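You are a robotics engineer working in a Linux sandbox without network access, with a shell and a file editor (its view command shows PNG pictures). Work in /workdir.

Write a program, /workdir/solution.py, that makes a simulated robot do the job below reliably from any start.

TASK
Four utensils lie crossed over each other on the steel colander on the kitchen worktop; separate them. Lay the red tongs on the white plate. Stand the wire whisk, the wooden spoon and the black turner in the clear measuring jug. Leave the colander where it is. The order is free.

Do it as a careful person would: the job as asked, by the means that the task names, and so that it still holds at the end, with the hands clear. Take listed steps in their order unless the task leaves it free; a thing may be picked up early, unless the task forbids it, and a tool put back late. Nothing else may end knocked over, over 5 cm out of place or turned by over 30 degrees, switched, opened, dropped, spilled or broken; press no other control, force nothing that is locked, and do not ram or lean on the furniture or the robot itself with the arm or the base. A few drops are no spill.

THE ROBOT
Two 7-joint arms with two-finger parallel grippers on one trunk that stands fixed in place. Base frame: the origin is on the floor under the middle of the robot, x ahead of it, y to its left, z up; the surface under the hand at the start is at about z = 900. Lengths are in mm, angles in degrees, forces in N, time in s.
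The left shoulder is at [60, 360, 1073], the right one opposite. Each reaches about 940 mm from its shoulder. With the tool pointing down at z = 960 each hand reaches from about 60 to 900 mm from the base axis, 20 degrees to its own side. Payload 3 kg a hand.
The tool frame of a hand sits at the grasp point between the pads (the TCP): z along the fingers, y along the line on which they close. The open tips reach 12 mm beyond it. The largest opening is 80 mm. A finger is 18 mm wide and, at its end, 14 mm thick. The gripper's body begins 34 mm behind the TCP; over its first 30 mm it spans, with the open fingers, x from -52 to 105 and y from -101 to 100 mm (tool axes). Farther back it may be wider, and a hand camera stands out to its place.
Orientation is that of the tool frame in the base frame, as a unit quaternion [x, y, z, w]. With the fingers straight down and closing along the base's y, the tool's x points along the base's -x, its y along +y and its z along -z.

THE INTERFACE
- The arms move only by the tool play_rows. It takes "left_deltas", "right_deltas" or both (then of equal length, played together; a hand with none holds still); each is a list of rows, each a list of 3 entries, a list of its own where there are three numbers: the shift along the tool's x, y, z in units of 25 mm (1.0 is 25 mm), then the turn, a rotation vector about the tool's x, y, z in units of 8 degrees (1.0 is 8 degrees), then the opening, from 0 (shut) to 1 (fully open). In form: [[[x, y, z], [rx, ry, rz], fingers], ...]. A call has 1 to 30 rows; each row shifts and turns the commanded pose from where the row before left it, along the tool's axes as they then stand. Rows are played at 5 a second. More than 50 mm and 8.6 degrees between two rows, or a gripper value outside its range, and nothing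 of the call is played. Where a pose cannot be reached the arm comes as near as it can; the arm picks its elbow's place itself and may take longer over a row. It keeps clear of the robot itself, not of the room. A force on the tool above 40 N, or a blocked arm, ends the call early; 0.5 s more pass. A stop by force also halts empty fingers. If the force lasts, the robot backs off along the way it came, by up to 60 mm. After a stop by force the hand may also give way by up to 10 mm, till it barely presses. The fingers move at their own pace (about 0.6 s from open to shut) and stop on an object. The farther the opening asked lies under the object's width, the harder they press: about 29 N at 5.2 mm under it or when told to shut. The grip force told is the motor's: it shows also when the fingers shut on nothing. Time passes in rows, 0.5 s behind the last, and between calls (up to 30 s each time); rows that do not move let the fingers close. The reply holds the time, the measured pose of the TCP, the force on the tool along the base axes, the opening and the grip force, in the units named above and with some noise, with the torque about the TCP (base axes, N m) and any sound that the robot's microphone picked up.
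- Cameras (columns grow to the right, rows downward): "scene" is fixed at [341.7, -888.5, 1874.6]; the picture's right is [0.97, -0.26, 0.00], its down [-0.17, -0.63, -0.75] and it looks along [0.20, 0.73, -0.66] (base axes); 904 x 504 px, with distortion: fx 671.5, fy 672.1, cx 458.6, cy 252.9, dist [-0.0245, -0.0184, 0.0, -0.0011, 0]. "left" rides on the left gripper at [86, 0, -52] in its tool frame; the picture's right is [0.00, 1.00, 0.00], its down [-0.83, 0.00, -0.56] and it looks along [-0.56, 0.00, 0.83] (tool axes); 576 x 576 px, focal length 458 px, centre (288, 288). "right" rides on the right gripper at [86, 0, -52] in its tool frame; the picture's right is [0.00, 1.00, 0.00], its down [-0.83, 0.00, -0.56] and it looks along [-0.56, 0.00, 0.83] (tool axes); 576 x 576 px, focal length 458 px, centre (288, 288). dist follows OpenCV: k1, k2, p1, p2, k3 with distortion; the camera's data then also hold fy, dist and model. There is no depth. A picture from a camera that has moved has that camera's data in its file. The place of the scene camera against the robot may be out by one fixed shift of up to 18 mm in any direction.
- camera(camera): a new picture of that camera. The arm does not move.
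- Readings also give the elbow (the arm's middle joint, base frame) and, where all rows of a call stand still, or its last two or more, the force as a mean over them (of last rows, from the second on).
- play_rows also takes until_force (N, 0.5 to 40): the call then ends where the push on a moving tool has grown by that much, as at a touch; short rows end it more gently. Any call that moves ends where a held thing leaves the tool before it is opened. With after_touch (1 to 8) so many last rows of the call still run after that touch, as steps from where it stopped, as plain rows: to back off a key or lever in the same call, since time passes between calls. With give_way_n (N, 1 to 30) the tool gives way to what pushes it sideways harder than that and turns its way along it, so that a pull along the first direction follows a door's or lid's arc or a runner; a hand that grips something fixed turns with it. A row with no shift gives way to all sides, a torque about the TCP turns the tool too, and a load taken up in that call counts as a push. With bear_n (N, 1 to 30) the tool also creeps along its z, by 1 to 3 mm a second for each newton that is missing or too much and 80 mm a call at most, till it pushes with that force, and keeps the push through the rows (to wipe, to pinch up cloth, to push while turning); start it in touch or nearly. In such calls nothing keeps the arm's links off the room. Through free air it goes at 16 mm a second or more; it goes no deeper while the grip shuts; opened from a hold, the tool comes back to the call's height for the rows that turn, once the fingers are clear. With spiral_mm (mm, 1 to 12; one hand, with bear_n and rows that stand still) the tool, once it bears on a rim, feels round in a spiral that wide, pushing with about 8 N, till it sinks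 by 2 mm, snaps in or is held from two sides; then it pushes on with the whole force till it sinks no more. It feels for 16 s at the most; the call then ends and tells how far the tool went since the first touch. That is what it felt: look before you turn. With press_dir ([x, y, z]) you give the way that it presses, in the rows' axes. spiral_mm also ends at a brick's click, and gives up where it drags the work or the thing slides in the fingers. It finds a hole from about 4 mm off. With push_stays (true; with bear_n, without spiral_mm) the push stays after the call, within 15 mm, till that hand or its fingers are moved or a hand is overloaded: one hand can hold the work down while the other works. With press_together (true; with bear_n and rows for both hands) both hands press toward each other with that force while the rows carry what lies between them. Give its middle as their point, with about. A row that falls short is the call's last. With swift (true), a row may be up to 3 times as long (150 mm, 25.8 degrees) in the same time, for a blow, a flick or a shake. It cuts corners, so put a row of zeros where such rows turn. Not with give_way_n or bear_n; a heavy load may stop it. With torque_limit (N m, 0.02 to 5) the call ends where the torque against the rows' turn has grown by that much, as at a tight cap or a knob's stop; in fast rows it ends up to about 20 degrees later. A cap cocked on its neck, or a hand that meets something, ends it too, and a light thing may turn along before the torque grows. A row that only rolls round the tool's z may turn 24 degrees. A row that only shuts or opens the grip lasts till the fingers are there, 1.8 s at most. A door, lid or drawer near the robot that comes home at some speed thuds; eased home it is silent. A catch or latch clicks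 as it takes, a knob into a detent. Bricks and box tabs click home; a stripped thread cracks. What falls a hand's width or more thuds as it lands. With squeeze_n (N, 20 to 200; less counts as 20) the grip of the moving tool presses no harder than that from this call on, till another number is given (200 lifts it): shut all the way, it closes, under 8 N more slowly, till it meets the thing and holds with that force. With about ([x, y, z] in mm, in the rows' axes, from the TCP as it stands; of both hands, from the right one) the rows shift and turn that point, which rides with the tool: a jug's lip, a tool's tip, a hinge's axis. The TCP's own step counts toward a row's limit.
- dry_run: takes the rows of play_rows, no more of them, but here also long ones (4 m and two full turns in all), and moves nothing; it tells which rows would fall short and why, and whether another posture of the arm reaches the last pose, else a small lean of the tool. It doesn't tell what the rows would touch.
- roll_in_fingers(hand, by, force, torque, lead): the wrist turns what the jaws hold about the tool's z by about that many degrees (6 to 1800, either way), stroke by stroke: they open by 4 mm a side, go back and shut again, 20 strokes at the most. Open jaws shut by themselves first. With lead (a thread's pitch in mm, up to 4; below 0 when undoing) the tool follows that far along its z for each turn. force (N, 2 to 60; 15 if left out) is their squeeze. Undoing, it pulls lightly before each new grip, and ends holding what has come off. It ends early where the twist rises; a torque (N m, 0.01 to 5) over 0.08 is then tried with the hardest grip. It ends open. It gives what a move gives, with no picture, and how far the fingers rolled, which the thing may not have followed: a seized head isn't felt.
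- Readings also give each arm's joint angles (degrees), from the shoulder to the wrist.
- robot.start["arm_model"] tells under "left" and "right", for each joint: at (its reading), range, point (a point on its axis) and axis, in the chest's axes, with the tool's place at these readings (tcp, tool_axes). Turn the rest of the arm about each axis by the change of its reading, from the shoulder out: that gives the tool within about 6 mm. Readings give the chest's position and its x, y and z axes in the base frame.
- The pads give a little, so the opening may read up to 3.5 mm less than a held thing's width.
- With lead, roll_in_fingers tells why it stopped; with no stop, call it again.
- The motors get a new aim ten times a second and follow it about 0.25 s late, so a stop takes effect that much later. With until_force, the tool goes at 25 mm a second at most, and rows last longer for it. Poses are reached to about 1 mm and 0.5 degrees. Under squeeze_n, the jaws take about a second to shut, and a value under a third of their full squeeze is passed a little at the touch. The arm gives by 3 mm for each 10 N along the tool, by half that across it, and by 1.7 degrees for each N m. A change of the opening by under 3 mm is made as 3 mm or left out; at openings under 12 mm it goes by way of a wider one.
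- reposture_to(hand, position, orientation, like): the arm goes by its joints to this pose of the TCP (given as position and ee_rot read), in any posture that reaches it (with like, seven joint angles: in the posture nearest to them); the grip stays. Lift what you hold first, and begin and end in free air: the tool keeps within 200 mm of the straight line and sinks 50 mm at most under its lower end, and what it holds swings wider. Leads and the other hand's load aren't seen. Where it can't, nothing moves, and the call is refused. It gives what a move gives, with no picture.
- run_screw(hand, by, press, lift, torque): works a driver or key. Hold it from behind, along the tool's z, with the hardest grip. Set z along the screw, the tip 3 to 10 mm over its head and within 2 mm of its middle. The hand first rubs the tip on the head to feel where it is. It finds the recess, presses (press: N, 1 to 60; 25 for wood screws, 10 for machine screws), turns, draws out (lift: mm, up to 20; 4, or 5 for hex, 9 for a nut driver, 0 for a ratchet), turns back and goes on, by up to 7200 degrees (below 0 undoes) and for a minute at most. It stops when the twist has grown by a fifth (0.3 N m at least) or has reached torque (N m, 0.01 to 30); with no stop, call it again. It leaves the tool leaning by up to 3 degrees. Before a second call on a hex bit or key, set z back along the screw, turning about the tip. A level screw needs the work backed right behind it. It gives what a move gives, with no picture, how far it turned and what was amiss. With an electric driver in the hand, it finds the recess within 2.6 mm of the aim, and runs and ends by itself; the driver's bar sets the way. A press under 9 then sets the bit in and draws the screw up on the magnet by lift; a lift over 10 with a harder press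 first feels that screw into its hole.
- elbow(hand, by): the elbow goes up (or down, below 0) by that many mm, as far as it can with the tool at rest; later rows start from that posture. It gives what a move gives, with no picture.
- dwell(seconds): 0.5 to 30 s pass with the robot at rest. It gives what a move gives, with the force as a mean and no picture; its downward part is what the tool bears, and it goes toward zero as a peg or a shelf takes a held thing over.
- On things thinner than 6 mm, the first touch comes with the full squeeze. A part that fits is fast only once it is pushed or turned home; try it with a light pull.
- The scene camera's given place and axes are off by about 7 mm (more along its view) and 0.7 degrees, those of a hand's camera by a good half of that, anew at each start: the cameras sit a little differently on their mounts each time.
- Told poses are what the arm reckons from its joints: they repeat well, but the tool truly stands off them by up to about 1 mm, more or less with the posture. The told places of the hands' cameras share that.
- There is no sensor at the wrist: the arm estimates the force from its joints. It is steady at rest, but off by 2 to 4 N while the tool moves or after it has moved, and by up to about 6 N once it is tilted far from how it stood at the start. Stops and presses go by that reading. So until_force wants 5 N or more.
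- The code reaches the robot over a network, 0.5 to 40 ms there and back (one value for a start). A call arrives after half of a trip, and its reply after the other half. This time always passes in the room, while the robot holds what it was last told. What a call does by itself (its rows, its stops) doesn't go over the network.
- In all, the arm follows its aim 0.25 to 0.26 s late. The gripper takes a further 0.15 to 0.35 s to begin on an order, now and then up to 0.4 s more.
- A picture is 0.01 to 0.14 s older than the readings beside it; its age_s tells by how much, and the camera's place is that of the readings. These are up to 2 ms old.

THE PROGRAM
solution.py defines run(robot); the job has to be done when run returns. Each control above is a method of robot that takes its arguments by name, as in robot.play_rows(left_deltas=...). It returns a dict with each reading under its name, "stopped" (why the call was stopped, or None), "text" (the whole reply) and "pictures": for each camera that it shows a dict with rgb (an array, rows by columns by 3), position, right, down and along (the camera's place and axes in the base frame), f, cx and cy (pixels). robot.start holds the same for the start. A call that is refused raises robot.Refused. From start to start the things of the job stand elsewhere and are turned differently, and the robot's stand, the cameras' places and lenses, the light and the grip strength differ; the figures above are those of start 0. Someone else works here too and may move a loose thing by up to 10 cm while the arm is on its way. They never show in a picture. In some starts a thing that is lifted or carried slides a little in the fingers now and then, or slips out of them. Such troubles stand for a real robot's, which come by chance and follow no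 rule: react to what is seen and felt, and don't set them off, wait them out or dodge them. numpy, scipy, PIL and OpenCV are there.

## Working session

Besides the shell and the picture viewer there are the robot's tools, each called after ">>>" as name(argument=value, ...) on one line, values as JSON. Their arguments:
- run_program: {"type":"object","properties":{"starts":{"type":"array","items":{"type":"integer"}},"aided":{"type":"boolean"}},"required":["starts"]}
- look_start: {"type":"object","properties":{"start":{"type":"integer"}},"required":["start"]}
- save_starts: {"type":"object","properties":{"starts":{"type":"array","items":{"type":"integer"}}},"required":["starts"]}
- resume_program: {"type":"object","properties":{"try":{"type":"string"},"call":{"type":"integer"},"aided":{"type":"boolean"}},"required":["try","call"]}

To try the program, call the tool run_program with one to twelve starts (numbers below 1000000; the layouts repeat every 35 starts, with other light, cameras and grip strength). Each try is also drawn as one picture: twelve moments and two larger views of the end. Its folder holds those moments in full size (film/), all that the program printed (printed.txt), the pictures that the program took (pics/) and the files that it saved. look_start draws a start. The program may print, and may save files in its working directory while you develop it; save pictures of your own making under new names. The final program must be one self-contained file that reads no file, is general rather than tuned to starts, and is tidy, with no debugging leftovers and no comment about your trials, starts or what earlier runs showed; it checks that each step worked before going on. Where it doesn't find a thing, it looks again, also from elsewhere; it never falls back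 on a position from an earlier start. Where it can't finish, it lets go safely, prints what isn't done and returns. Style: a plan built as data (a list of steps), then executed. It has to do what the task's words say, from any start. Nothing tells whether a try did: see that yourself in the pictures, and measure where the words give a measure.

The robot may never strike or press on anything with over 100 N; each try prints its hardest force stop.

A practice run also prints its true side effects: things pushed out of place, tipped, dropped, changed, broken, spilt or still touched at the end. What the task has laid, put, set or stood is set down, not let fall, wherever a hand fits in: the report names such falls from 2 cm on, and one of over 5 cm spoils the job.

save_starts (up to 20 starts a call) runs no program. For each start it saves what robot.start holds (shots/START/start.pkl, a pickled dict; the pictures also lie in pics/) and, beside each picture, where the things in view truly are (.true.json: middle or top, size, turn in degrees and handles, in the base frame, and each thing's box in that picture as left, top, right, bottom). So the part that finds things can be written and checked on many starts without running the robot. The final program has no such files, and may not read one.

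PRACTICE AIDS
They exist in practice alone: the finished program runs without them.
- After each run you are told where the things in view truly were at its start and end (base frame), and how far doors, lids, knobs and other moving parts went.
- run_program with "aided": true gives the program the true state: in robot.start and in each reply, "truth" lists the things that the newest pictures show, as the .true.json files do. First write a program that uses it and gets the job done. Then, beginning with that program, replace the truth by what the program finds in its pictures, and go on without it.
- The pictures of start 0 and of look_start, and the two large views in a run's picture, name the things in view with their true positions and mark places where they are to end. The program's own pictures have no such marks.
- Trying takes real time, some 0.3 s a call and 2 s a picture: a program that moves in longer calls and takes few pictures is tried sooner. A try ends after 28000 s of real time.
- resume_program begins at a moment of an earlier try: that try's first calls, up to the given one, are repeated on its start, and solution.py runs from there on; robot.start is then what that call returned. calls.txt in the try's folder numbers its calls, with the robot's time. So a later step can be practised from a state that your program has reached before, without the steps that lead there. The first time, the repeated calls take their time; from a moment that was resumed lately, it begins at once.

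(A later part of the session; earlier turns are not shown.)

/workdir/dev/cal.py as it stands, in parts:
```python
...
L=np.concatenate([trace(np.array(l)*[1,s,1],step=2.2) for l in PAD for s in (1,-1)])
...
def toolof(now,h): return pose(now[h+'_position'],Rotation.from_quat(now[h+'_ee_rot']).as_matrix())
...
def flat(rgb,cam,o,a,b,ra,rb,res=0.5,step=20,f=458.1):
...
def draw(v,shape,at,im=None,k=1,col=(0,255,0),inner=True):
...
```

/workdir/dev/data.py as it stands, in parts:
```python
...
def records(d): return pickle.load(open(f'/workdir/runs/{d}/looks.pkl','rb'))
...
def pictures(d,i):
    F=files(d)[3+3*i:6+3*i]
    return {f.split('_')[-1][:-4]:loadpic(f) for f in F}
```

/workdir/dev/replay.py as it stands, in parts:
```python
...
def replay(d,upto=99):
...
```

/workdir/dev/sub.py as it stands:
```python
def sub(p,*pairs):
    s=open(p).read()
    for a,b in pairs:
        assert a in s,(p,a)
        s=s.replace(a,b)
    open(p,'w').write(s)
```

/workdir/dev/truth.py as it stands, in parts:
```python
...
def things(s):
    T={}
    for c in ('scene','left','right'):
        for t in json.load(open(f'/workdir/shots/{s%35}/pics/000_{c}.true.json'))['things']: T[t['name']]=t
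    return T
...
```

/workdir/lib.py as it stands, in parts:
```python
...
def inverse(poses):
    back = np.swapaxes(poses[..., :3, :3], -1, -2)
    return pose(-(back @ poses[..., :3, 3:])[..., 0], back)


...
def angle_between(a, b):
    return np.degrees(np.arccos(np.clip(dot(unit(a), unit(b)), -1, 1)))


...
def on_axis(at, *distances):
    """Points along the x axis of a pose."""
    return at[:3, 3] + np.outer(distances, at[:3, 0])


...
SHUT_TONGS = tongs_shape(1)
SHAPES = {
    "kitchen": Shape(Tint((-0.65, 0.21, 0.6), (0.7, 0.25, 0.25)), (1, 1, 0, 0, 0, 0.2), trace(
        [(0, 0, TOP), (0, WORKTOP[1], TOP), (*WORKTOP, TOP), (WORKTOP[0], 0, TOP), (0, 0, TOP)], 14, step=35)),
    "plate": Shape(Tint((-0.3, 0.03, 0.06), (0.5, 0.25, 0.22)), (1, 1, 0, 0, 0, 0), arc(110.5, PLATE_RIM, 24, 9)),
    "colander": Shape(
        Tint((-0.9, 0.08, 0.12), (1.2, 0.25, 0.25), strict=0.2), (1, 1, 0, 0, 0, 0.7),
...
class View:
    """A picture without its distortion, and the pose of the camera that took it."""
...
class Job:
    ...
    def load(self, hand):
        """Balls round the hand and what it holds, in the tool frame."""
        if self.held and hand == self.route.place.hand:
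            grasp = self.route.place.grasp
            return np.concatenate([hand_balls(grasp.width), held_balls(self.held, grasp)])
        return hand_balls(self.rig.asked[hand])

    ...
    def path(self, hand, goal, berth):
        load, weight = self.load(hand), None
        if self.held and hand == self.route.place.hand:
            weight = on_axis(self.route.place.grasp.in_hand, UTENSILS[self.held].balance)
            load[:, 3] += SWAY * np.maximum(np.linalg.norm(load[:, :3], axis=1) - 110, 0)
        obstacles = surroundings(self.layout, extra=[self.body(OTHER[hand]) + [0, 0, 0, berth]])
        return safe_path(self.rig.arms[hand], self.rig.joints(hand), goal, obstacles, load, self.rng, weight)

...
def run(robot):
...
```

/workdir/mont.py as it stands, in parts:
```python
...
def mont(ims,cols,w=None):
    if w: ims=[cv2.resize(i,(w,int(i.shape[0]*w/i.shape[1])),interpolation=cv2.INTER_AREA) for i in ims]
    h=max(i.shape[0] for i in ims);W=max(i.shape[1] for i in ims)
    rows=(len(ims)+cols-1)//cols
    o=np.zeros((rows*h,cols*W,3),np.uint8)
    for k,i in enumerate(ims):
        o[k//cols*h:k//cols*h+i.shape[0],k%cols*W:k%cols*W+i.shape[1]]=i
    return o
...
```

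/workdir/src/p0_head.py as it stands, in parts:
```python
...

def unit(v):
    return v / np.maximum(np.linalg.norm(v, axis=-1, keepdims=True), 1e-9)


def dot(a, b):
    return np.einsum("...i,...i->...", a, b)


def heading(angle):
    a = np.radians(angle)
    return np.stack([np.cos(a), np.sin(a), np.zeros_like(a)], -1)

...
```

```bash
cd /workdir && cat dev/aided.py dev/replay.py dev/data.py dev/cal.py build.py; ls runs | tail -30; ls
```

```text
import sys, time, pickle, json, copy
exec(open('/workdir/dev/truth.py').read())
np.set_printoptions(precision=0, suppress=True, linewidth=170)
SHORT = {**NAMES, 'colander': 'colander', 'measuring jug': 'jug', 'dinner plate': 'plate'}
LOG = open('log.txt', 'w')
def log(*a): print(*a, file=LOG, flush=True)
def tl(r):
    t = r.get('truth') or []
    return {x['name']: x for x in (t if isinstance(t, list) else t['things']) if x['name'] in SHORT}
def desc(v):
    g = inverse(v.grasp.in_hand); z = g[:3, 2]
    return f"{v.hand[0]}{g[0,3]:.0f}p{np.degrees(np.arcsin(z[0])):.0f}r{np.degrees(np.arctan2(z[1],-z[2])):.0f}:{v.cost:.1f}"

class Spy:
    """Wraps the robot: logs calls and what the truth says has moved."""
    def __init__(self, robot):
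        self._r, self.start, self.Refused = robot, robot.start, robot.Refused
        self.T, self.shown, self.n, self.job, self.now, self.inhand = tl(robot.start), {}, 0, None, robot.start, None
        self.shown = dict(self.T)
    def __getattr__(self, name):
        def call(**kw):
            self.n += 1
            try: r = getattr(self._r, name)(**kw)
            except self.Refused as e:
                log(f'  #{self.n} REFUSED', e, kw.get('hand'), np.array(kw.get('like', [])), *[np.array(self.now[h + '_joint angles']) for h in HANDS]); raise
            if 'left_position' in r: self.now = r
            if r.get('stopped'): log(f'  #{self.n} STOPPED', r['stopped'])
            if 'microphone' in r['text'] or 'sound' in r['text']: log(f'  #{self.n} SOUND', [l for l in r['text'].split('\n') if 'sound' in l or 'microphone' in l])
            self.fresh = tl(r); self.T.update(self.fresh)
            held = self.job and self.job.held
            for k, t in self.fresh.items():
                if SHORT[k] == held:
                    h = self.job.route.place.hand
                    tool = pose(self.now[h + '_position'], Rotation.from_quat(self.now[h + '_ee_rot']).as_matrix())
                    p = apply(inverse(tool), np.array([t['handles'][0], t['centre']]))
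                    if self.inhand is None or np.abs(p - self.inhand).max() > 3:
                        log(f'  #{self.n} t{self.now["time"]:.0f} inhand {held}', p.ravel(), 'w', self.now[h + '_grip_width']); self.inhand = p
                    self.shown[k] = t
                elif k not in self.shown or np.abs(np.subtract(t['centre'], self.shown[k]['centre'])).max() > 2.5:
                    log(f'  #{self.n} t{self.now["time"]:.0f} {name} moved {SHORT[k]}', self.shown.get(k, {}).get('centre'), '->', t['centre'], 'z', t['foot_top_z'], 'yaw', t['yaw'],
                        'tcp', *[np.array(self.now[h + '_position']) for h in HANDS]); self.shown[k] = t
            if not held: self.inhand = None
            return r
        return call

class TruthEyes:
    def __init__(self, rig, layout):
        self.rig, self.layout, self.records = rig, layout, []
        T = rig.robot.T
        self.s = min(range(35), key=lambda k: sum(np.abs(np.subtract(things(k)[n]['centre'], T[n]['centre'])).sum() for n in T if n in things(k)))
        rig.robot.T.update({k: v for k, v in things(self.s).items() if k in SHORT and k not in T})
    def find_kitchen(self): self.layout.kitchen = true_kitchen(self.s, pose, turn)
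    def look(self, held=None):
        spy = self.rig.robot; calls = {}; before = copy.deepcopy(self.layout.things)
        for c in ('left', 'right', 'scene'):
            spy.camera(camera=c); calls[c] = spy.n
        fill(self.layout, spy.T, pose, turn); truth = copy.deepcopy(self.layout.things); out = None
        for n in UTENSILS:
            if n in before and n != 'tongs' and angle_between(before[n][:3, 0], UP) < 60: self.layout.things[n] = realigned(before[n], self.layout.things[n])
        if held:
            out = inverse(self.rig.tool(held[0])) @ self.layout.things.pop(held[1])
            if held[1] == 'tongs': out = held[2]
        self.records.append(dict(calls=calls, held=held, before=before, truth=truth, raw=copy.deepcopy(spy.T), now={k: v for k, v in self.rig.now.items() if k not in ('pictures', 'truth', 'arm_model')},
                                 step=sys._getframe(1).f_code.co_name, s=self.s, asked=dict(self.rig.asked)))
        pickle.dump(self.records, open('looks.pkl', 'wb'))
        return out

def spy_on(job_class):
    def wrap(name):
        inner = getattr(job_class, name)
        def outer(self, *a, **k):
            spy = self.rig.robot; spy.job = self; t0 = time.process_time()
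            log(f'#{spy.n} t{spy.now["time"]:.0f} {name}', *a)
            try: return inner(self, *a, **k)
            except Trouble as e: log('  TROUBLE', e); raise
            finally:
                if name in ('prepare', 'choose_place') and self.route: log('  route', desc(self.route.pick), self.route.places.where, f'{self.route.place.cost:.1f} cpu {time.process_time()-t0:.0f}')
                if name == 'take': log('  width', self.rig.width(self.route.pick.hand), 'of', self.route.pick.grasp.width)
        setattr(job_class, name, outer)
    for n in ('survey', 'prepare', 'take', 'put', 'inspect', 'recover', 'choose_place'): wrap(n)
spy_on(Job)
Eyes = TruthEyes
plain_run = run
def run(robot):
    pickle.dump({k: v for k, v in robot.start.items()}, open('start.pkl', 'wb'))
    t0 = time.time()
    try: plain_run(Spy(robot))
    finally: log('real', round(time.time() - t0), 'cpu', round(time.process_time()))
import sys,time;sys.path.insert(0,'/workdir/dev')
from data import *
from lib import *
from truth import true_kitchen
np.set_printoptions(precision=1,suppress=True,linewidth=200)
class Fake:
    def __init__(s,d): s.start=start(d);s.d=d
    def at(s,i): s.P=pictures(s.d,i)
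    def camera(s,camera): return {'pictures':{camera:s.P[camera]}}
def err(n,at,tr):
    if n in VESSELS:
        dy=(np.degrees(np.arctan2(*(inverse(tr)@at)[[1,0],0]))+90)%(360 if n=='jug' else 180)-90
        return np.linalg.norm((at-tr)[:3,3]),0 if n=='plate' else dy
    L=UTENSILS[n].length;o={'tongs':6,'whisk':4}.get(n,0)
    return tuple(np.linalg.norm(on_axis(at,0,L)-on_axis(tr,o,L+o),axis=1))
def replay(d,upto=99):
    R=records(d);rob=Fake(d);rig=Rig(rob);lay=Layout();t0=time.process_time();eyes=Eyes(rig,lay);rob.at(0);eyes.find_kitchen();log=[]
    k=inverse(true_kitchen(R[0]['s'],pose,turn))@lay.kitchen
    out=[f"{d} kitchen {k[:2,3]} {np.degrees(k[1,0]):.1f} q{eyes.found['kitchen'].quality:.2f} t{time.process_time()-t0:.0f}"];heldname=None
    for i,r in enumerate(R[:upto]):
        rob.at(i);rig.now=r['now'];t0=time.process_time();eyes.found={}
        if r['held']: heldname=r['held'][1];lay.things.pop(heldname,None)
        elif heldname:
            if heldname in r['before']: lay.things[heldname]=r['before'][heldname]
            heldname=None
        before=dict(lay.things);h=eyes.look(r['held']);est=dict(lay.things)
        if r['held']: est[heldname]=rig.tool(r['held'][0])@h
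        row=[]
        for n in LOOKING_ORDER:
            near,far=eyes.found[n];tr=r['truth'].get(n);e=err(n,est[n],tr) if n in est and tr is not None else None
            f=lambda x:f'{x.quality*100:.0f}/{x.shown:.1f}' if x else '-'
            row.append(f"{n[:2].upper() if n==heldname else n[:2]} "+(f'{e[0]:.0f},{e[1]:.0f}' if e else 'NONE')+f" q{f(near)}"+(f'>{f(far)}' if far else ''))
        log.append(dict(est=est,before=before,found=eyes.found,scene=eyes.scene_camera,mounts=dict(rig.mounts),kitchen=lay.kitchen,t=time.process_time()-t0))
        out.append(f"{i:2d} {r['step'][:3]} t{time.process_time()-t0:2.0f} "+' | '.join(row))
    pickle.dump(log,open(f'/tmp/rp_{d}.pkl','wb'));open(f'/tmp/rp_{d}.txt','w').write('\n'.join(out)+'\n');return out
if __name__=='__main__':
    cv2.setNumThreads(1)
    from multiprocessing import Pool
    ds=[d for d in RUNS if len(sys.argv)<3 or d.split('start')[1] in sys.argv[2:]]
    with Pool(2) as p: p.starmap(replay,[(d,int(sys.argv[1])) for d in ds],1)
import sys,glob,pickle,json,cv2,numpy as np
sys.path.insert(0,'/workdir');sys.path.insert(0,'/workdir/dev')
from cam import loadpic
RUNS=sorted(d.split('/')[-1] for d in glob.glob('/workdir/runs/00[67]_*'))
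def files(d): return sorted(glob.glob(f'/workdir/runs/{d}/pics/*.png'),key=lambda f:int(f.split('/')[-1].split('_')[0]))
def records(d): return pickle.load(open(f'/workdir/runs/{d}/looks.pkl','rb'))
def start(d): return pickle.load(open(f'/workdir/runs/{d}/start.pkl','rb'))
def shot(s): return pickle.load(open(f'/workdir/shots/{s}/start.pkl','rb'))
def pictures(d,i):
    F=files(d)[3+3*i:6+3*i]
    return {f.split('_')[-1][:-4]:loadpic(f) for f in F}
# calibrated views of recorded runs (dev)
import sys,os;sys.path.insert(0,'/workdir/dev')
from data import *
from lib import *
from mont import mont
MOUNT=pose((86.5,0,-52.3),np.column_stack([(0,1,0),(-0.8271,0,-0.5620),(-0.5620,0,0.8271)]))
PAD=[[(8.5,40.2,-4.8),(8.5,49.6,-4.8),(8.5,49.5,10.5),(6,40,12.2),(2.5,40,12.3)],[(-1.6,40,12.2),(-5.6,40,11.6),(-7.7,40,9.1),(-7.9,40,5.9)],[(-8.1,40,1.5),(-8.4,40.1,-4.8),(-8.4,48.2,-5),(8.5,48.3,-5)]]
L=np.concatenate([trace(np.array(l)*[1,s,1],step=2.2) for l in PAD for s in (1,-1)])
def padrate(v,cams,sigma):
    s,d=v.project(apply(inverse(cams),L[:,:3]));run=np.diff(s,axis=1);run=(run/(np.abs(run)+1e-9))**2;e=sample(v.edge_map(sigma),(s[:,1:]+s[:,:-1])/2)
    return (e[...,0]*run.real+e[...,1]*run.imag)@L[:-1,8]/L[:,8].sum()
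def calibrate(v):
    rng=np.random.default_rng(0)
    g=np.stack(grid(np.arange(-9,9.1,1),np.arange(-11,11.1,1),np.arange(-16,18.1,1.5),[0],[0],[0]),-1).astype(float)
    e=g[padrate(v,MOUNT@nudges(g),3.).argmax()]
    for sg,sp in ((2.5,1),(1.3,.3)): e=e+climb(lambda st:padrate(v,MOUNT@nudges(e+st),sg),np.array([1,1,1,0,0,.4])*sp,rng,8)
    return e,padrate(v,(MOUNT@nudges(e))[None],1.3)[0]
if not os.path.exists('/tmp/mounts.pkl'):
    pickle.dump({d:{c:MOUNT@nudges(calibrate(View(c,start(d)['pictures'][c]))[0]) for c in HANDS} for d in RUNS},open('/tmp/mounts.pkl','wb'))
MOUNTS=pickle.load(open('/tmp/mounts.pkl','rb'))
def toolof(now,h): return pose(now[h+'_position'],Rotation.from_quat(now[h+'_ee_rot']).as_matrix())
def camof(d,r,h): return toolof(r['now'],h)@MOUNTS[d][h]
def flat(rgb,cam,o,a,b,ra,rb,res=0.5,step=20,f=458.1):
    A,B=np.meshgrid(np.arange(*ra,res),np.arange(rb[1],rb[0],-res))
    q=apply(inverse(cam),(np.array(o)+A[...,None]*np.array(a)+B[...,None]*np.array(b)).reshape(-1,3)).reshape(A.shape+(3,))
    uv=(q[...,:2]/np.maximum(q[...,2:],1)*f+287.5).astype('f4')
    im=cv2.remap(rgb,uv,None,cv2.INTER_CUBIC)[...,::-1].copy();im=(255*(im/255)**0.75).astype('u1');g=im.copy()
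    for x in range(-400,400,step):
        if ra[0]<=x<ra[1]: u=int(round((x-ra[0])/res));cv2.line(g,(u,0),(u,9999),(255,255,0),1);cv2.putText(im,str(x),(u+1,10),0,0.35,(255,0,0))
        if rb[0]<=x<rb[1]: v=int(round((rb[1]-x)/res));cv2.line(g,(0,v),(9999,v),(255,255,0),1);cv2.putText(im,str(x),(0,v-1),0,0.35,(255,0,0))
    return cv2.addWeighted(im,0.7,g,0.3,0)
def getview(d,i,r,h,P=None):
    v=View(h,(P or pictures(d,i))[h])
    if h!='scene': v.camera=camof(d,r,h)
    return v
def draw(v,shape,at,im=None,k=1,col=(0,255,0),inner=True):
    if im is None: im=cv2.resize(v.rgb[...,::-1],None,fx=k,fy=k,interpolation=cv2.INTER_CUBIC)
    s,run,dep,w=(a[0] for a in v.pieces(shape,at[None]))
    for s_,r_,d_,w_,re in zip(s,run,dep,w,shape.reach):
        if w_<=0 or d_<40 or abs(s_)>3000: continue
        P=lambda z:(int(((z.real+.5)*k-.5)*8),int(((z.imag+.5)*k-.5)*8))
        cv2.line(im,P(s_-r_*2.5/k),P(s_+r_*2.5/k),col,1,cv2.LINE_AA,3)
        if re>0 and inner: cv2.circle(im,P(s_+1j*r_*re*v.focal/d_),4,(255,0,255),-1,8,3)
    return im
FREE={'kitchen':(1,1,0,0,0,.15),'plate':(1,1,0,0,0,0),'colander':(1,1,0,0,0,.8),'jug':(1,1,0,0,0,1.5),'tongs':(1.3,1,1,2,.45,.45),'whisk':(1.3,1,1,0,.45,.45),'spoon':(1.3,1,1,3,.45,.45),'turner':(1.3,1,1,2,.45,.45)}
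def robot_balls(d,r,rig=None):
    rig=rig or Rig(type('R',(),{'start':start(d)}));rig.now=r['now'];o=[]
    for h in HANDS:
        links,tool=rig.arms[h].balls(rig.joints(h));o+=[np.column_stack([links,LINK_RADII]),placed(hand_balls(rig.width(h)),tool)]
    return np.concatenate(o)
import glob,sys
def source(upto='p9'):
    return ''.join(open(f).read() for f in sorted(glob.glob('/workdir/src/p*.py')) if f.split('/')[-1][:2]<=upto)
if __name__=='__main__':
    s=source()
    for extra in sys.argv[1:]: s+='\n\n'+open(extra).read()
    open('/workdir/solution.py','w').write(s.rstrip()+'\n'); open('/workdir/lib.py','w').write(source())
003_start0
004_start14
005_start14
005_start17
006_start1
006_start14
006_start2
006_start34
007_start35
007_start36
007_start37
007_start38
007_start39
007_start44
007_start50
007_start53
007_start57
007_start62
build.py
dev
digest.py
lib.py
mont.py
o1.txt
o2.txt
pics
runs
shots
showlooks.py
solution.py
src
start0
t1.py
t2.py
t3.py
t4.py
t5.py
t6.py
tab.py
tab2.py
v
```

```bash
cd /workdir && export OMP_NUM_THREADS=1 OPENBLAS_NUM_THREADS=1 && python3 build.py && cat > /tmp/prof.py <<'E'
import sys;sys.path.insert(0,'/workdir/dev')
import cProfile,pstats,cv2
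cv2.setNumThreads(1)
import replay
cProfile.run("replay.replay('007_start35',5)",'/tmp/p.out')
pstats.Stats('/tmp/p.out').sort_stats('cumtime').print_stats(28)
E
python3 /tmp/prof.py | tail -36 | cut -c1-130; cat /tmp/rp_007_start35.txt; cat dev/truth.py
```

```text
         1815936 function calls (1815418 primitive calls) in 33.843 seconds

   Ordered by: cumulative time
   List reduced from 380 to 28 due to restriction <28>

   ncalls  tottime  percall  cumtime  percall filename:lineno(function)
        1    0.000    0.000   33.843   33.843 {built-in method builtins.exec}
        1    0.001    0.001   33.842   33.842 <string>:1(<module>)
        1    0.001    0.001   33.842   33.842 /workdir/dev/replay.py:16(replay)
        5    0.000    0.000   30.677    6.135 /workdir/lib.py:1362(look)
       38    0.008    0.000   30.536    0.804 /workdir/lib.py:1169(search)
       34    0.001    0.000   28.071    0.826 /workdir/lib.py:1371(update)
     4417    0.966    0.000   23.722    0.005 /workdir/lib.py:1117(evidence)
     1643    0.008    0.000   23.546    0.014 /workdir/lib.py:1157(evidence)
1739/1235    0.009    0.000   23.516    0.019 {built-in method builtins.sum}
     5407    0.033    0.000   23.495    0.004 /workdir/lib.py:1160(<genexpr>)
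     4417    2.169    0.000   14.749    0.003 /workdir/lib.py:1109(pieces)
     4417    6.367    0.001   11.903    0.003 /workdir/lib.py:959(seen_from)
       84    0.068    0.001   10.068    0.120 /workdir/lib.py:1136(climb)
       38    0.002    0.000    9.480    0.249 /workdir/lib.py:1180(polish)
      937    0.005    0.000    9.309    0.010 /workdir/lib.py:1182(rate)
      912    0.007    0.000    8.991    0.010 /workdir/lib.py:1189(<lambda>)
      547    0.007    0.000    7.649    0.014 /workdir/lib.py:1229(bias)
     1094    0.005    0.000    7.639    0.007 /workdir/lib.py:348(gap_at)
     1094    0.439    0.000    7.561    0.007 /workdir/lib.py:333(gap)
    63036    7.257    0.000    7.257    0.000 {method 'reduce' of 'numpy.ufunc' objects}
     8834    0.975    0.000    5.235    0.001 /workdir/lib.py:25(unit)
     3732    3.258    0.001    5.091    0.001 /workdir/lib.py:298(ball_gap)
    13251    0.157    0.000    4.403    0.000 /workdir/lib.py:1125(<genexpr>)
      748    0.003    0.000    3.422    0.005 /workdir/lib.py:1380(<lambda>)
    17708    0.040    0.000    3.221    0.000 /workdir/lib.py:1037(sample)
    17714    3.188    0.000    3.188    0.000 {remap}
     8834    1.527    0.000    3.067    0.000 /workdir/lib.py:1086(tint_map)


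007_start35 kitchen [ 4.3 -4. ] -0.6 q0.49 t3
 0 sur t17 co 5,2 q->25/2.5 | pl 5,0 q->78/2.0 | ju 3,-1 q->47/1.9 | sp 6,7 q->39/2.8 | tu 8,11 q->27/2.2 | to 13,5 q->41/2.2 | wh 10,16 q->46/2.3
 1 sur t 3 co 4,0 q45/1.4 | pl 5,0 q65/0.7 | ju 2,1 q46/2.0 | sp 4,5 q55/1.6 | tu 5,5 q47/1.7 | to 9,4 q54/2.0 | wh 8,19 q45/2.2
 2 sur t 3 co 2,1 q50/1.6 | pl 5,0 q69/0.8 | ju 2,1 q37/0.9 | sp 4,4 q56/2.4 | tu 5,4 q51/2.0 | to 10,3 q63/2.8 | wh 11,21 q50/2.0
 3 tak t 3 co 2,1 q47/1.2 | pl 5,0 q74/1.1 | ju 2,1 q33/1.9 | sp 4,6 q46/1.4 | tu 5,5 q33/1.7 | to 6,2 q46/2.1 | wh 9,14 q48/1.8
 4 aim t 3 co 2,1 q46/1.0 | pl 4,0 q72/2.1 | ju 2,1 q35/2.0 | sp 4,5 q55/1.2 | tu 3,3 q37/1.6 | TO 3,29 q31/1.3 | wh 5,14 q45/1.9
import json,pickle,numpy as np
NAMES={'tongs':'tongs','whisk':'whisk','wooden spoon':'spoon','turner':'turner'}
def things(s):
    T={}
    for c in ('scene','left','right'):
        for t in json.load(open(f'/workdir/shots/{s%35}/pics/000_{c}.true.json'))['things']: T[t['name']]=t
    return T
OFF={1:(150,-100),13:(150,-100),28:(100,-100),31:(100,-100),32:(100,-50)}
def true_kitchen(s,pose,turn):
    T=things(s);s%=35
    if s==18: 
        R=turn('z',45);return pose(np.array([591,642,0])+R@[1030-722,382-136,0],R)
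    if s in OFF: return pose((1030+OFF[s][0],382+OFF[s][1],0))
    for n,r in {'microwave door':(722,136),'hood light switch':(725,-280),'microwave power dial':(694,-89),'microwave timer dial':(694,-89)}.items():
        if n in T: return pose((1030+T[n]['centre'][0]-r[0],382+T[n]['centre'][1]-r[1],0))
def true_utensil(t,pose,turn):
    n=NAMES[t['name']];c=np.array(t['centre']);h=np.array(t['handles'][0])
    if n=='tongs':
        R=turn('ZY',t['yaw'],1.5);return pose(h-R[:,0]*129,R)
    x=c-h+[0,0,{'whisk':0,'spoon':-1,'turner':1}[n]];x/=np.linalg.norm(x)
    if n=='whisk' and abs(x[2])<0.5: x=turn('ZY',t['yaw'],-np.degrees(np.arcsin(x[2])))[:,0]
    y=np.cross([0,0,1],x);y/=np.linalg.norm(y);R=np.column_stack([x,y,np.cross(x,y)])
    return pose(h-x*{'whisk':65,'spoon':90,'turner':58}[n],R)
def fill(L,T,pose,turn):
    if 'colander' in T: L.things['colander']=pose(T['colander']['centre'][:2]+[0],turn('z',T['colander']['yaw']))
    if 'measuring jug' in T:
        R=turn('z',T['measuring jug']['yaw']);L.things['jug']=pose(np.array(T['measuring jug']['centre'][:2]+[0])-15*R[:,0],R)
    if 'dinner plate' in T: L.things['plate']=pose(T['dinner plate']['centre'][:2]+[0])
    for k,n in NAMES.items():
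        if k in T: L.things[n]=true_utensil(T[k],pose,turn)
    return L
```

```bash
cd /workdir && export OMP_NUM_THREADS=1 OPENBLAS_NUM_THREADS=1 && python3 - <<'E'
import sys;sys.path.insert(0,'dev')
from sub import sub
sub('src/p0_head.py',("""def unit(v):
    return v / np.maximum(np.linalg.norm(v, axis=-1, keepdims=True), 1e-9)


def dot(a, b):
    return np.einsum("...i,...i->...", a, b)
""","""def dot(a, b):
    return np.einsum("...i,...i->...", a, b)


def unit(v):
    return v / np.sqrt(dot(v, v) + 1e-18)[..., None]
"""))
E
python3 build.py; cat mont.py; cat > dev/ov.py <<'E'
# overlay of replay estimates: ov.py run look cam[:x0,y0,x1,y1] ... 
import sys;sys.path.insert(0,'/workdir/dev')
from cal import *
COL={'kitchen':(255,255,0),'colander':(0,255,255),'plate':(255,0,0),'jug':(255,128,0),'spoon':(0,255,0),'turner':(0,128,255),'tongs':(255,255,0),'whisk':(255,0,255)}
def overlay(d,i,cam,crop=None,size=600,names=None,L=None):
    r=records(d)[i];L=L or pickle.load(open(f'/tmp/rp_{d}.pkl','rb'));e=L[i]
    v=View(cam,pictures(d,i)[cam]);v.camera=e['scene'] if cam=='scene' else toolof(r['now'],cam)@e['mounts'][cam]
    k=size/(crop[2]-crop[0]) if crop else size/v.rgb.shape[1]
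    im=cv2.resize(v.rgb[...,::-1],None,fx=k,fy=k,interpolation=cv2.INTER_CUBIC)
    for n,at in {**e['est'],'kitchen':e['kitchen']}.items():
        if names and n not in names: continue
        draw(v,SHUT_TONGS if r['held'] and r['held'][1]==n=='tongs' else SHAPES[n],at,im,k,COL[n],False)
    if crop: im=im[int(crop[1]*k):int(crop[3]*k),int(crop[0]*k):int(crop[2]*k)]
    return im
def row(ims):
    h=max(i.shape[0] for i in ims);return np.hstack([np.pad(i,((0,h-i.shape[0]),(0,4),(0,0))) for i in ims])
if __name__=='__main__':
    d=sys.argv[1];ims=[]
    for a in sys.argv[2:]:
        i,cam,*c=a.split(':');ims.append(overlay(d,int(i),cam,c and list(map(int,c[0].split(','))),900 if cam=='scene' and not c else 600))
    cv2.imwrite('/workdir/v/ov.png',row(ims))
E
python3 dev/ov.py 007_start35 2:left 2:right 4:left
```

```text
import sys,cv2,numpy as np
def mont(ims,cols,w=None):
    if w: ims=[cv2.resize(i,(w,int(i.shape[0]*w/i.shape[1])),interpolation=cv2.INTER_AREA) for i in ims]
    h=max(i.shape[0] for i in ims);W=max(i.shape[1] for i in ims)
    rows=(len(ims)+cols-1)//cols
    o=np.zeros((rows*h,cols*W,3),np.uint8)
    for k,i in enumerate(ims):
        o[k//cols*h:k//cols*h+i.shape[0],k%cols*W:k%cols*W+i.shape[1]]=i
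    return o
if __name__=='__main__':
    out,cols,w=sys.argv[1],int(sys.argv[2]),int(sys.argv[3])
    ims=[]
    for f in sys.argv[4:]:
        i=cv2.imread(f); cv2.putText(i,'/'.join(f.split('/')[-3:]),(3,14),0,0.5,(0,255,0),1); ims.append(i)
    cv2.imwrite(out,mont(ims,cols,w or None))
```

View /workdir/v/ov.png

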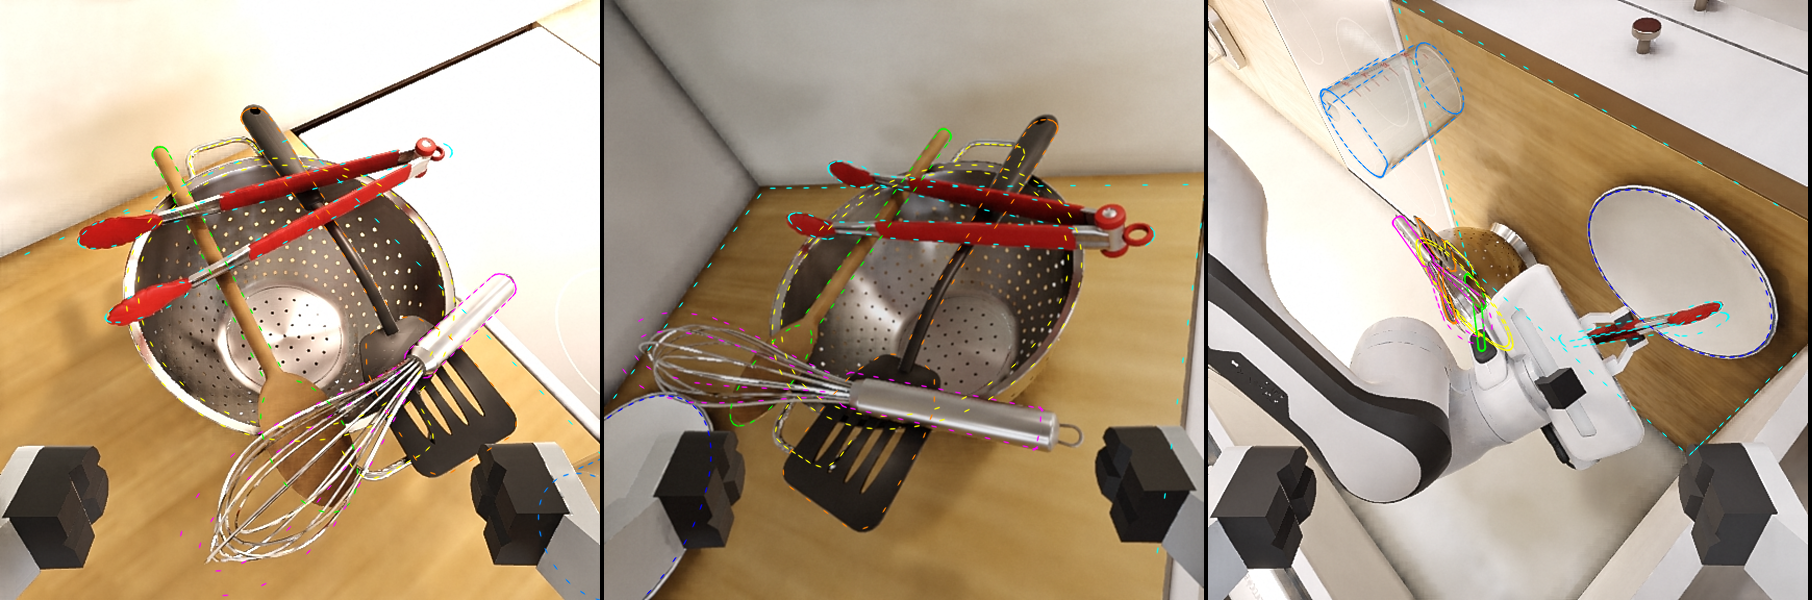

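```bash
cd /workdir && export OMP_NUM_THREADS=1 OPENBLAS_NUM_THREADS=1 && cat > /tmp/w.py <<'E'
import sys;sys.path.insert(0,'/workdir/dev')
from ov import *
d='007_start35';L=pickle.load(open(f'/tmp/rp_{d}.pkl','rb'));R=records(d)
ims=[]
at=L[2]['est']['whisk'];print(at,R[2]['truth']['whisk'])
for i,h in ((1,'left'),(1,'right'),(2,'left'),(2,'right'),(3,'left'),(3,'right')):
    cam=toolof(R[i]['now'],h)@L[i]['mounts'][h];rgb=pictures(d,i)[h]['rgb']
    x=at[:3,0];s=unit(at[:3,3]+200*x-cam[:3,3]);b=unit(np.cross(s,x))
    im=flat(rgb,cam,at[:3,3],x,b,(-20,320),(-50,50),0.4)
    cv2.putText(im,f'{i}{h} ang{angle_between(s,x):.0f} b{b.round(1)}',(5,240),0,0.5,(0,0,255));ims.append(im)
cv2.imwrite('/workdir/v/ov.png',mont(ims,2))
E
python3 /tmp/w.py
```

```text
[[-9.82992747e-02 -9.95001702e-01  1.75745809e-02  7.11818892e+02]
 [ 9.79470641e-01 -9.98579656e-02 -1.75116104e-01 -1.65732037e+02]
 [ 1.75995784e-01  1.93176681e-21  9.84390920e-01  1.03152425e+03]
 [ 0.00000000e+00  0.00000000e+00  0.00000000e+00  1.00000000e+00]] [[-1.71400253e-01 -9.84807753e-01  2.78503654e-02  7.18141016e+02]
 [ 9.72059139e-01 -1.73648178e-01 -1.57947271e-01 -1.76183844e+02]
 [ 1.60383862e-01  0.00000000e+00  9.87054718e-01  1.02457505e+03]
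 [ 0.00000000e+00  0.00000000e+00  0.00000000e+00  1.00000000e+00]]
```

View /workdir/v/ov.png

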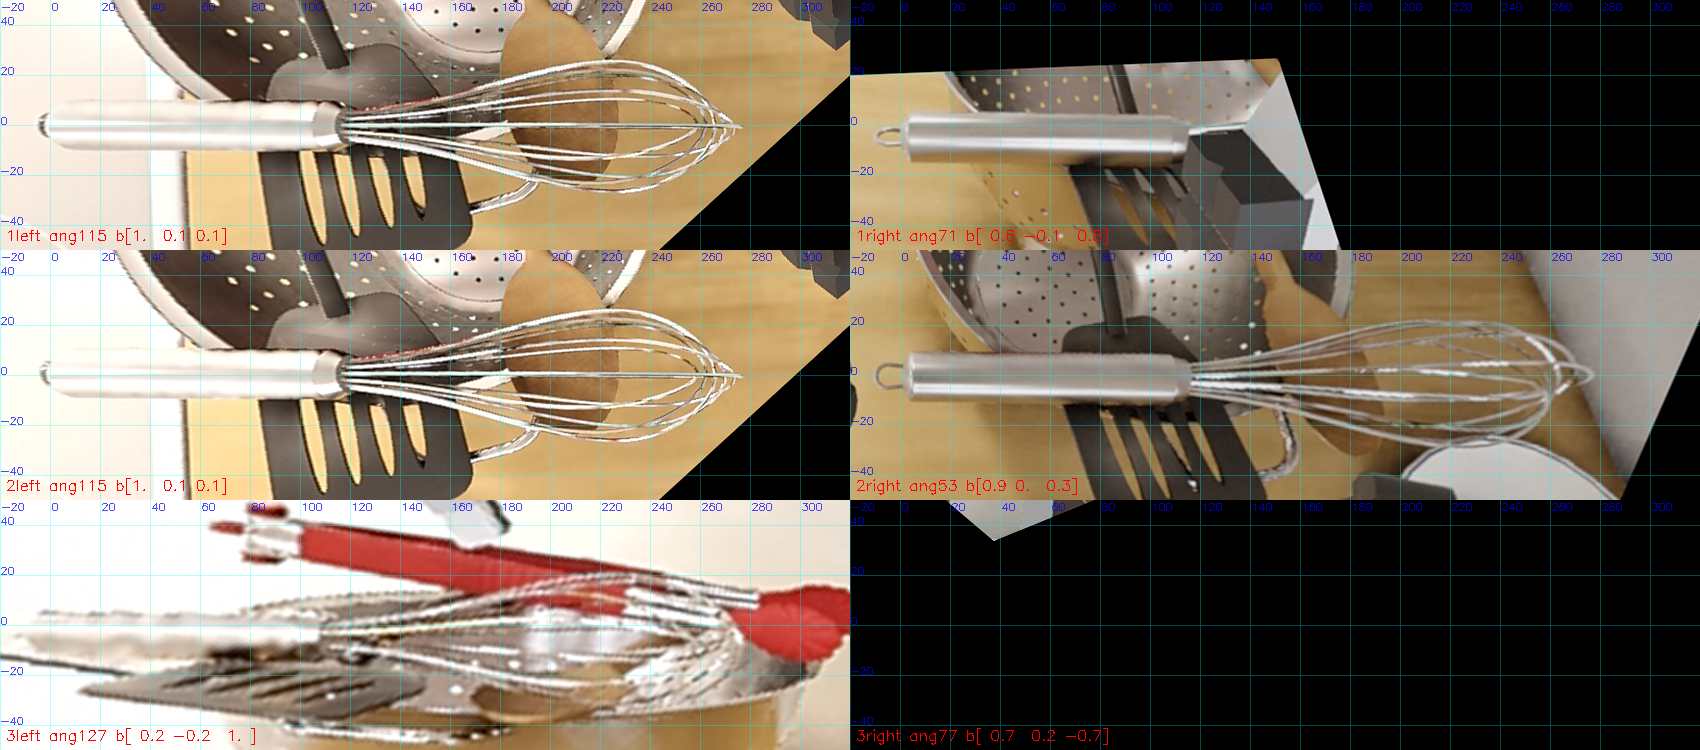

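```bash
cd /workdir && python3 - <<'E'
import sys;sys.path.insert(0,'dev')
from truth import *
for n in ('whisk','tongs','wooden spoon','turner','dinner plate','measuring jug','colander'):
    print(n,sorted({tuple(things(s)[n]['size']) for s in range(35) if n in things(s)})[:8])
print(things(0)['whisk'])
E
```

```text
whisk [(289.0, 56.0, 53.0)]
tongs [(269.0, 45.0, 30.0)]
wooden spoon [(299.0, 48.0, 16.0)]
turner [(327.0, 77.0, 19.0)]
dinner plate [(230.0, 219.0, 24.0)]
measuring jug [(173.0, 120.0, 145.0)]
colander [(300.0, 236.0, 125.0)]
{'name': 'whisk', 'centre': [706.0, -33.0, 1048.0], 'size': [289.0, 56.0, 53.0], 'yaw': 100.0, 'tilt': 105, 'foot_top_z': [989.0, 1106.0], 'handles': [[707.0, -113.0, 1035.0]], 'box': [436, 287, 576, 312]}
```

```bash
cd /workdir && export OMP_NUM_THREADS=1 OPENBLAS_NUM_THREADS=1 && time python3 dev/replay.py 3 && for f in /tmp/rp_00*.txt; do head -1 $f; sed -n 4p $f; done
```

```text
006_start1 kitchen [6.3 5.2] -0.7 q0.33 t3
 2 sur t 4 co 3,-0 q43/1.6 | pl 5,0 q46/1.5>49/1.5 | ju 5,4 q41/0.9 | sp 2,4 q34/1.8 | tu 3,6 q45/2.2 | to 4,2 q47/2.4 | wh 5,27 q55/2.8
006_start14 kitchen [ 10.6 -16.1] -1.5 q0.59 t3
 2 sur t 3 co 4,-0 q50/1.4 | pl 4,0 q70/1.3 | ju 3,-0 q47/1.1 | sp 3,3 q45/2.0 | tu 5,4 q54/2.0 | to 3,4 q52/2.1 | wh 4,31 q55/2.9
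006_start2 kitchen [ 6.3 -7. ] -0.2 q0.46 t3
 2 sur t 3 co 1,-0 q42/1.5 | pl 13,0 q69/0.7 | ju 1,-1 q37/0.7 | sp 393,462 q40/1.0 | tu 2,6 q42/1.8 | to 3,3 q53/2.0 | wh 10,20 q50/2.1
006_start34 kitchen [ 2.1 -1.4] -0.0 q0.50 t2
 2 sur t21 co 2,0 q42/1.8 | pl 7,0 q65/1.5 | ju 2,-0 q30/1.0 | sp 2,1 q26/2.3>39/2.3 | tu 3,6 q36/2.1 | to 23,11 q25/2.9>27/2.9 | wh 26,17 q42/3.0
007_start35 kitchen [ 4.3 -4. ] -0.6 q0.49 t2
 2 sur t 3 co 2,1 q50/1.6 | pl 5,0 q69/0.8 | ju 2,1 q37/0.9 | sp 4,4 q56/2.4 | tu 5,4 q51/2.0 | to 10,3 q63/2.8 | wh 11,21 q50/2.0
007_start36 kitchen [-0.3 -5.9] 0.4 q0.47 t2
 2 sur t 3 co 5,-1 q52/2.0 | pl 6,0 q64/1.8 | ju 1,-0 q44/0.9 | sp 3,2 q50/2.7 | tu 4,6 q54/2.6 | to 4,4 q51/2.8 | wh 6,29 q59/3.0
007_start37 kitchen [3.3 1.8] -0.1 q0.47 t2
 2 sur t 3 co 2,0 q42/1.7 | pl 6,0 q62/0.4 | ju 2,-1 q28/1.1 | sp 1,3 q48/1.8 | tu 3,7 q39/2.1 | to 3,4 q57/2.1 | wh 14,24 q51/2.5
007_start38 kitchen [-4.   2.3] 1.0 q0.40 t3
 2 sur t 3 co 5,-0 q50/1.6 | pl 7,0 q68/1.5 | ju 2,0 q26/0.2 | sp 3,7 q42/2.2 | tu 4,7 q54/2.4 | to 6,6 q49/2.4 | wh 8,41 q50/2.9
007_start39 kitchen [-0.  -5.8] 0.5 q0.49 t3
 2 sur t 3 co 2,1 q38/2.0 | pl 10,0 q61/0.8 | ju 2,1 q41/0.7 | sp 569,227 q0/0.0 | tu 2,3 q44/2.0 | to 9,4 q55/2.7 | wh 9,17 q51/2.1
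007_start44 kitchen [ 3.6 -6. ] 0.2 q0.50 t3
 2 sur t 3 co 2,1 q45/1.8 | pl 4,0 q69/1.4 | ju 0,1 q31/1.8 | sp 1,2 q55/2.1 | tu 3,5 q64/2.0 | to 2,1 q56/2.3 | wh 4,26 q57/2.4
007_start50 kitchen [  4.9 -13.1] -0.8 q0.48 t2
 2 sur t 3 co 4,-1 q46/1.9 | pl 1,0 q56/1.8 | ju 4,0 q28/1.3 | sp 3,2 q45/2.3 | tu 3,5 q51/2.5 | to 5,15 q40/2.7 | wh 6,26 q50/3.0
007_start53 kitchen [  4.4 -12.8] -0.4 q0.44 t2
 2 sur t 3 co 5,-1 q37/2.0 | pl 21,0 q72/1.6 | ju 2,1 q49/1.4 | sp 2,2 q35/2.8 | tu 3,9 q35/2.5 | to 5,8 q50/3.0 | wh 6,22 q49/3.0
007_start57 kitchen [ 4.2 -9.5] -0.4 q0.49 t2
 2 sur t 4 co 1,-1 q31/2.4 | pl 9,0 q46/0.2 | ju 3,1 q38/0.3 | sp 384,379 q34/0.8 | tu 4,7 q10/1.4>26/2.5 | to 2,5 q42/2.7 | wh 12,20 q47/2.6
007_start62 kitchen [ 6.6 -6.1] -1.1 q0.48 t3
 2 sur t 3 co 2,0 q45/1.6 | pl 4,0 q65/0.9 | ju 5,-0 q45/0.9 | sp 4,6 q42/2.4 | tu 3,3 q46/2.1 | to 3,5 q52/2.7 | wh 6,23 q46/2.4
real	4m32.381s
user	8m22.237s
sys	0m6.489s
```

```bash
cd /workdir && export OMP_NUM_THREADS=1 OPENBLAS_NUM_THREADS=1 && cat > /tmp/w.py <<'E'
import sys;sys.path.insert(0,'/workdir/dev')
from ov import *
ims=[overlay('006_start2',0,'left',size=480),overlay('007_start39',0,'right',size=480),overlay('007_start57',0,'right',size=480),overlay('007_start57',0,'left',size=480),
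overlay('006_start34',2,'left',size=480),overlay('006_start34',2,'right',size=480),overlay('007_start53',2,'left',size=480),overlay('007_start53',2,'right',size=480)]
cv2.imwrite('/workdir/v/ov.png',mont(ims,4))
for d in ('006_start2','007_start39','007_start57'):
    L=pickle.load(open(f'/tmp/rp_{d}.pkl','rb'));e=L[0];print(d,on_axis(inverse(e['kitchen'])@e['est']['spoon'],0,299).round(),open(f'/tmp/rp_{d}.txt').readlines()[1])
E
python3 /tmp/w.py
```

```text
006_start2 [[-588. -534.  909.]
 [-584. -235.  906.]]  0 sur t29 co 6,-4 q->21/2.2 | pl 5,0 q->68/2.2 | ju 0,200 q->35/2.0 | sp 392,467 q->28/2.4 | tu NONE q->16/2.2 | to 20,5 q->37/2.1 | wh 7,21 q->44/1.8

007_start39 [[-584.  -83.  906.]
 [-584. -382.  921.]]  0 sur t20 co 4,-2 q->21/2.5 | pl 5,0 q->56/2.0 | ju 3,2 q->46/1.9 | sp 569,227 q->28/2.2 | tu 3,4 q->26/2.3 | to 6,6 q->53/1.9 | wh 8,14 q->49/2.3

007_start57 [[-253. -155. 1031.]
 [-269. -453. 1049.]]  0 sur t50 co 9,-2 q->21/2.8 | pl 9,0 q->61/2.4 | ju 5,1 q->41/2.4 | sp 23,37 q->28/2.6 | tu NONE q->19/2.4 | to NONE q->21/2.3 | wh NONE q->25/2.6
```

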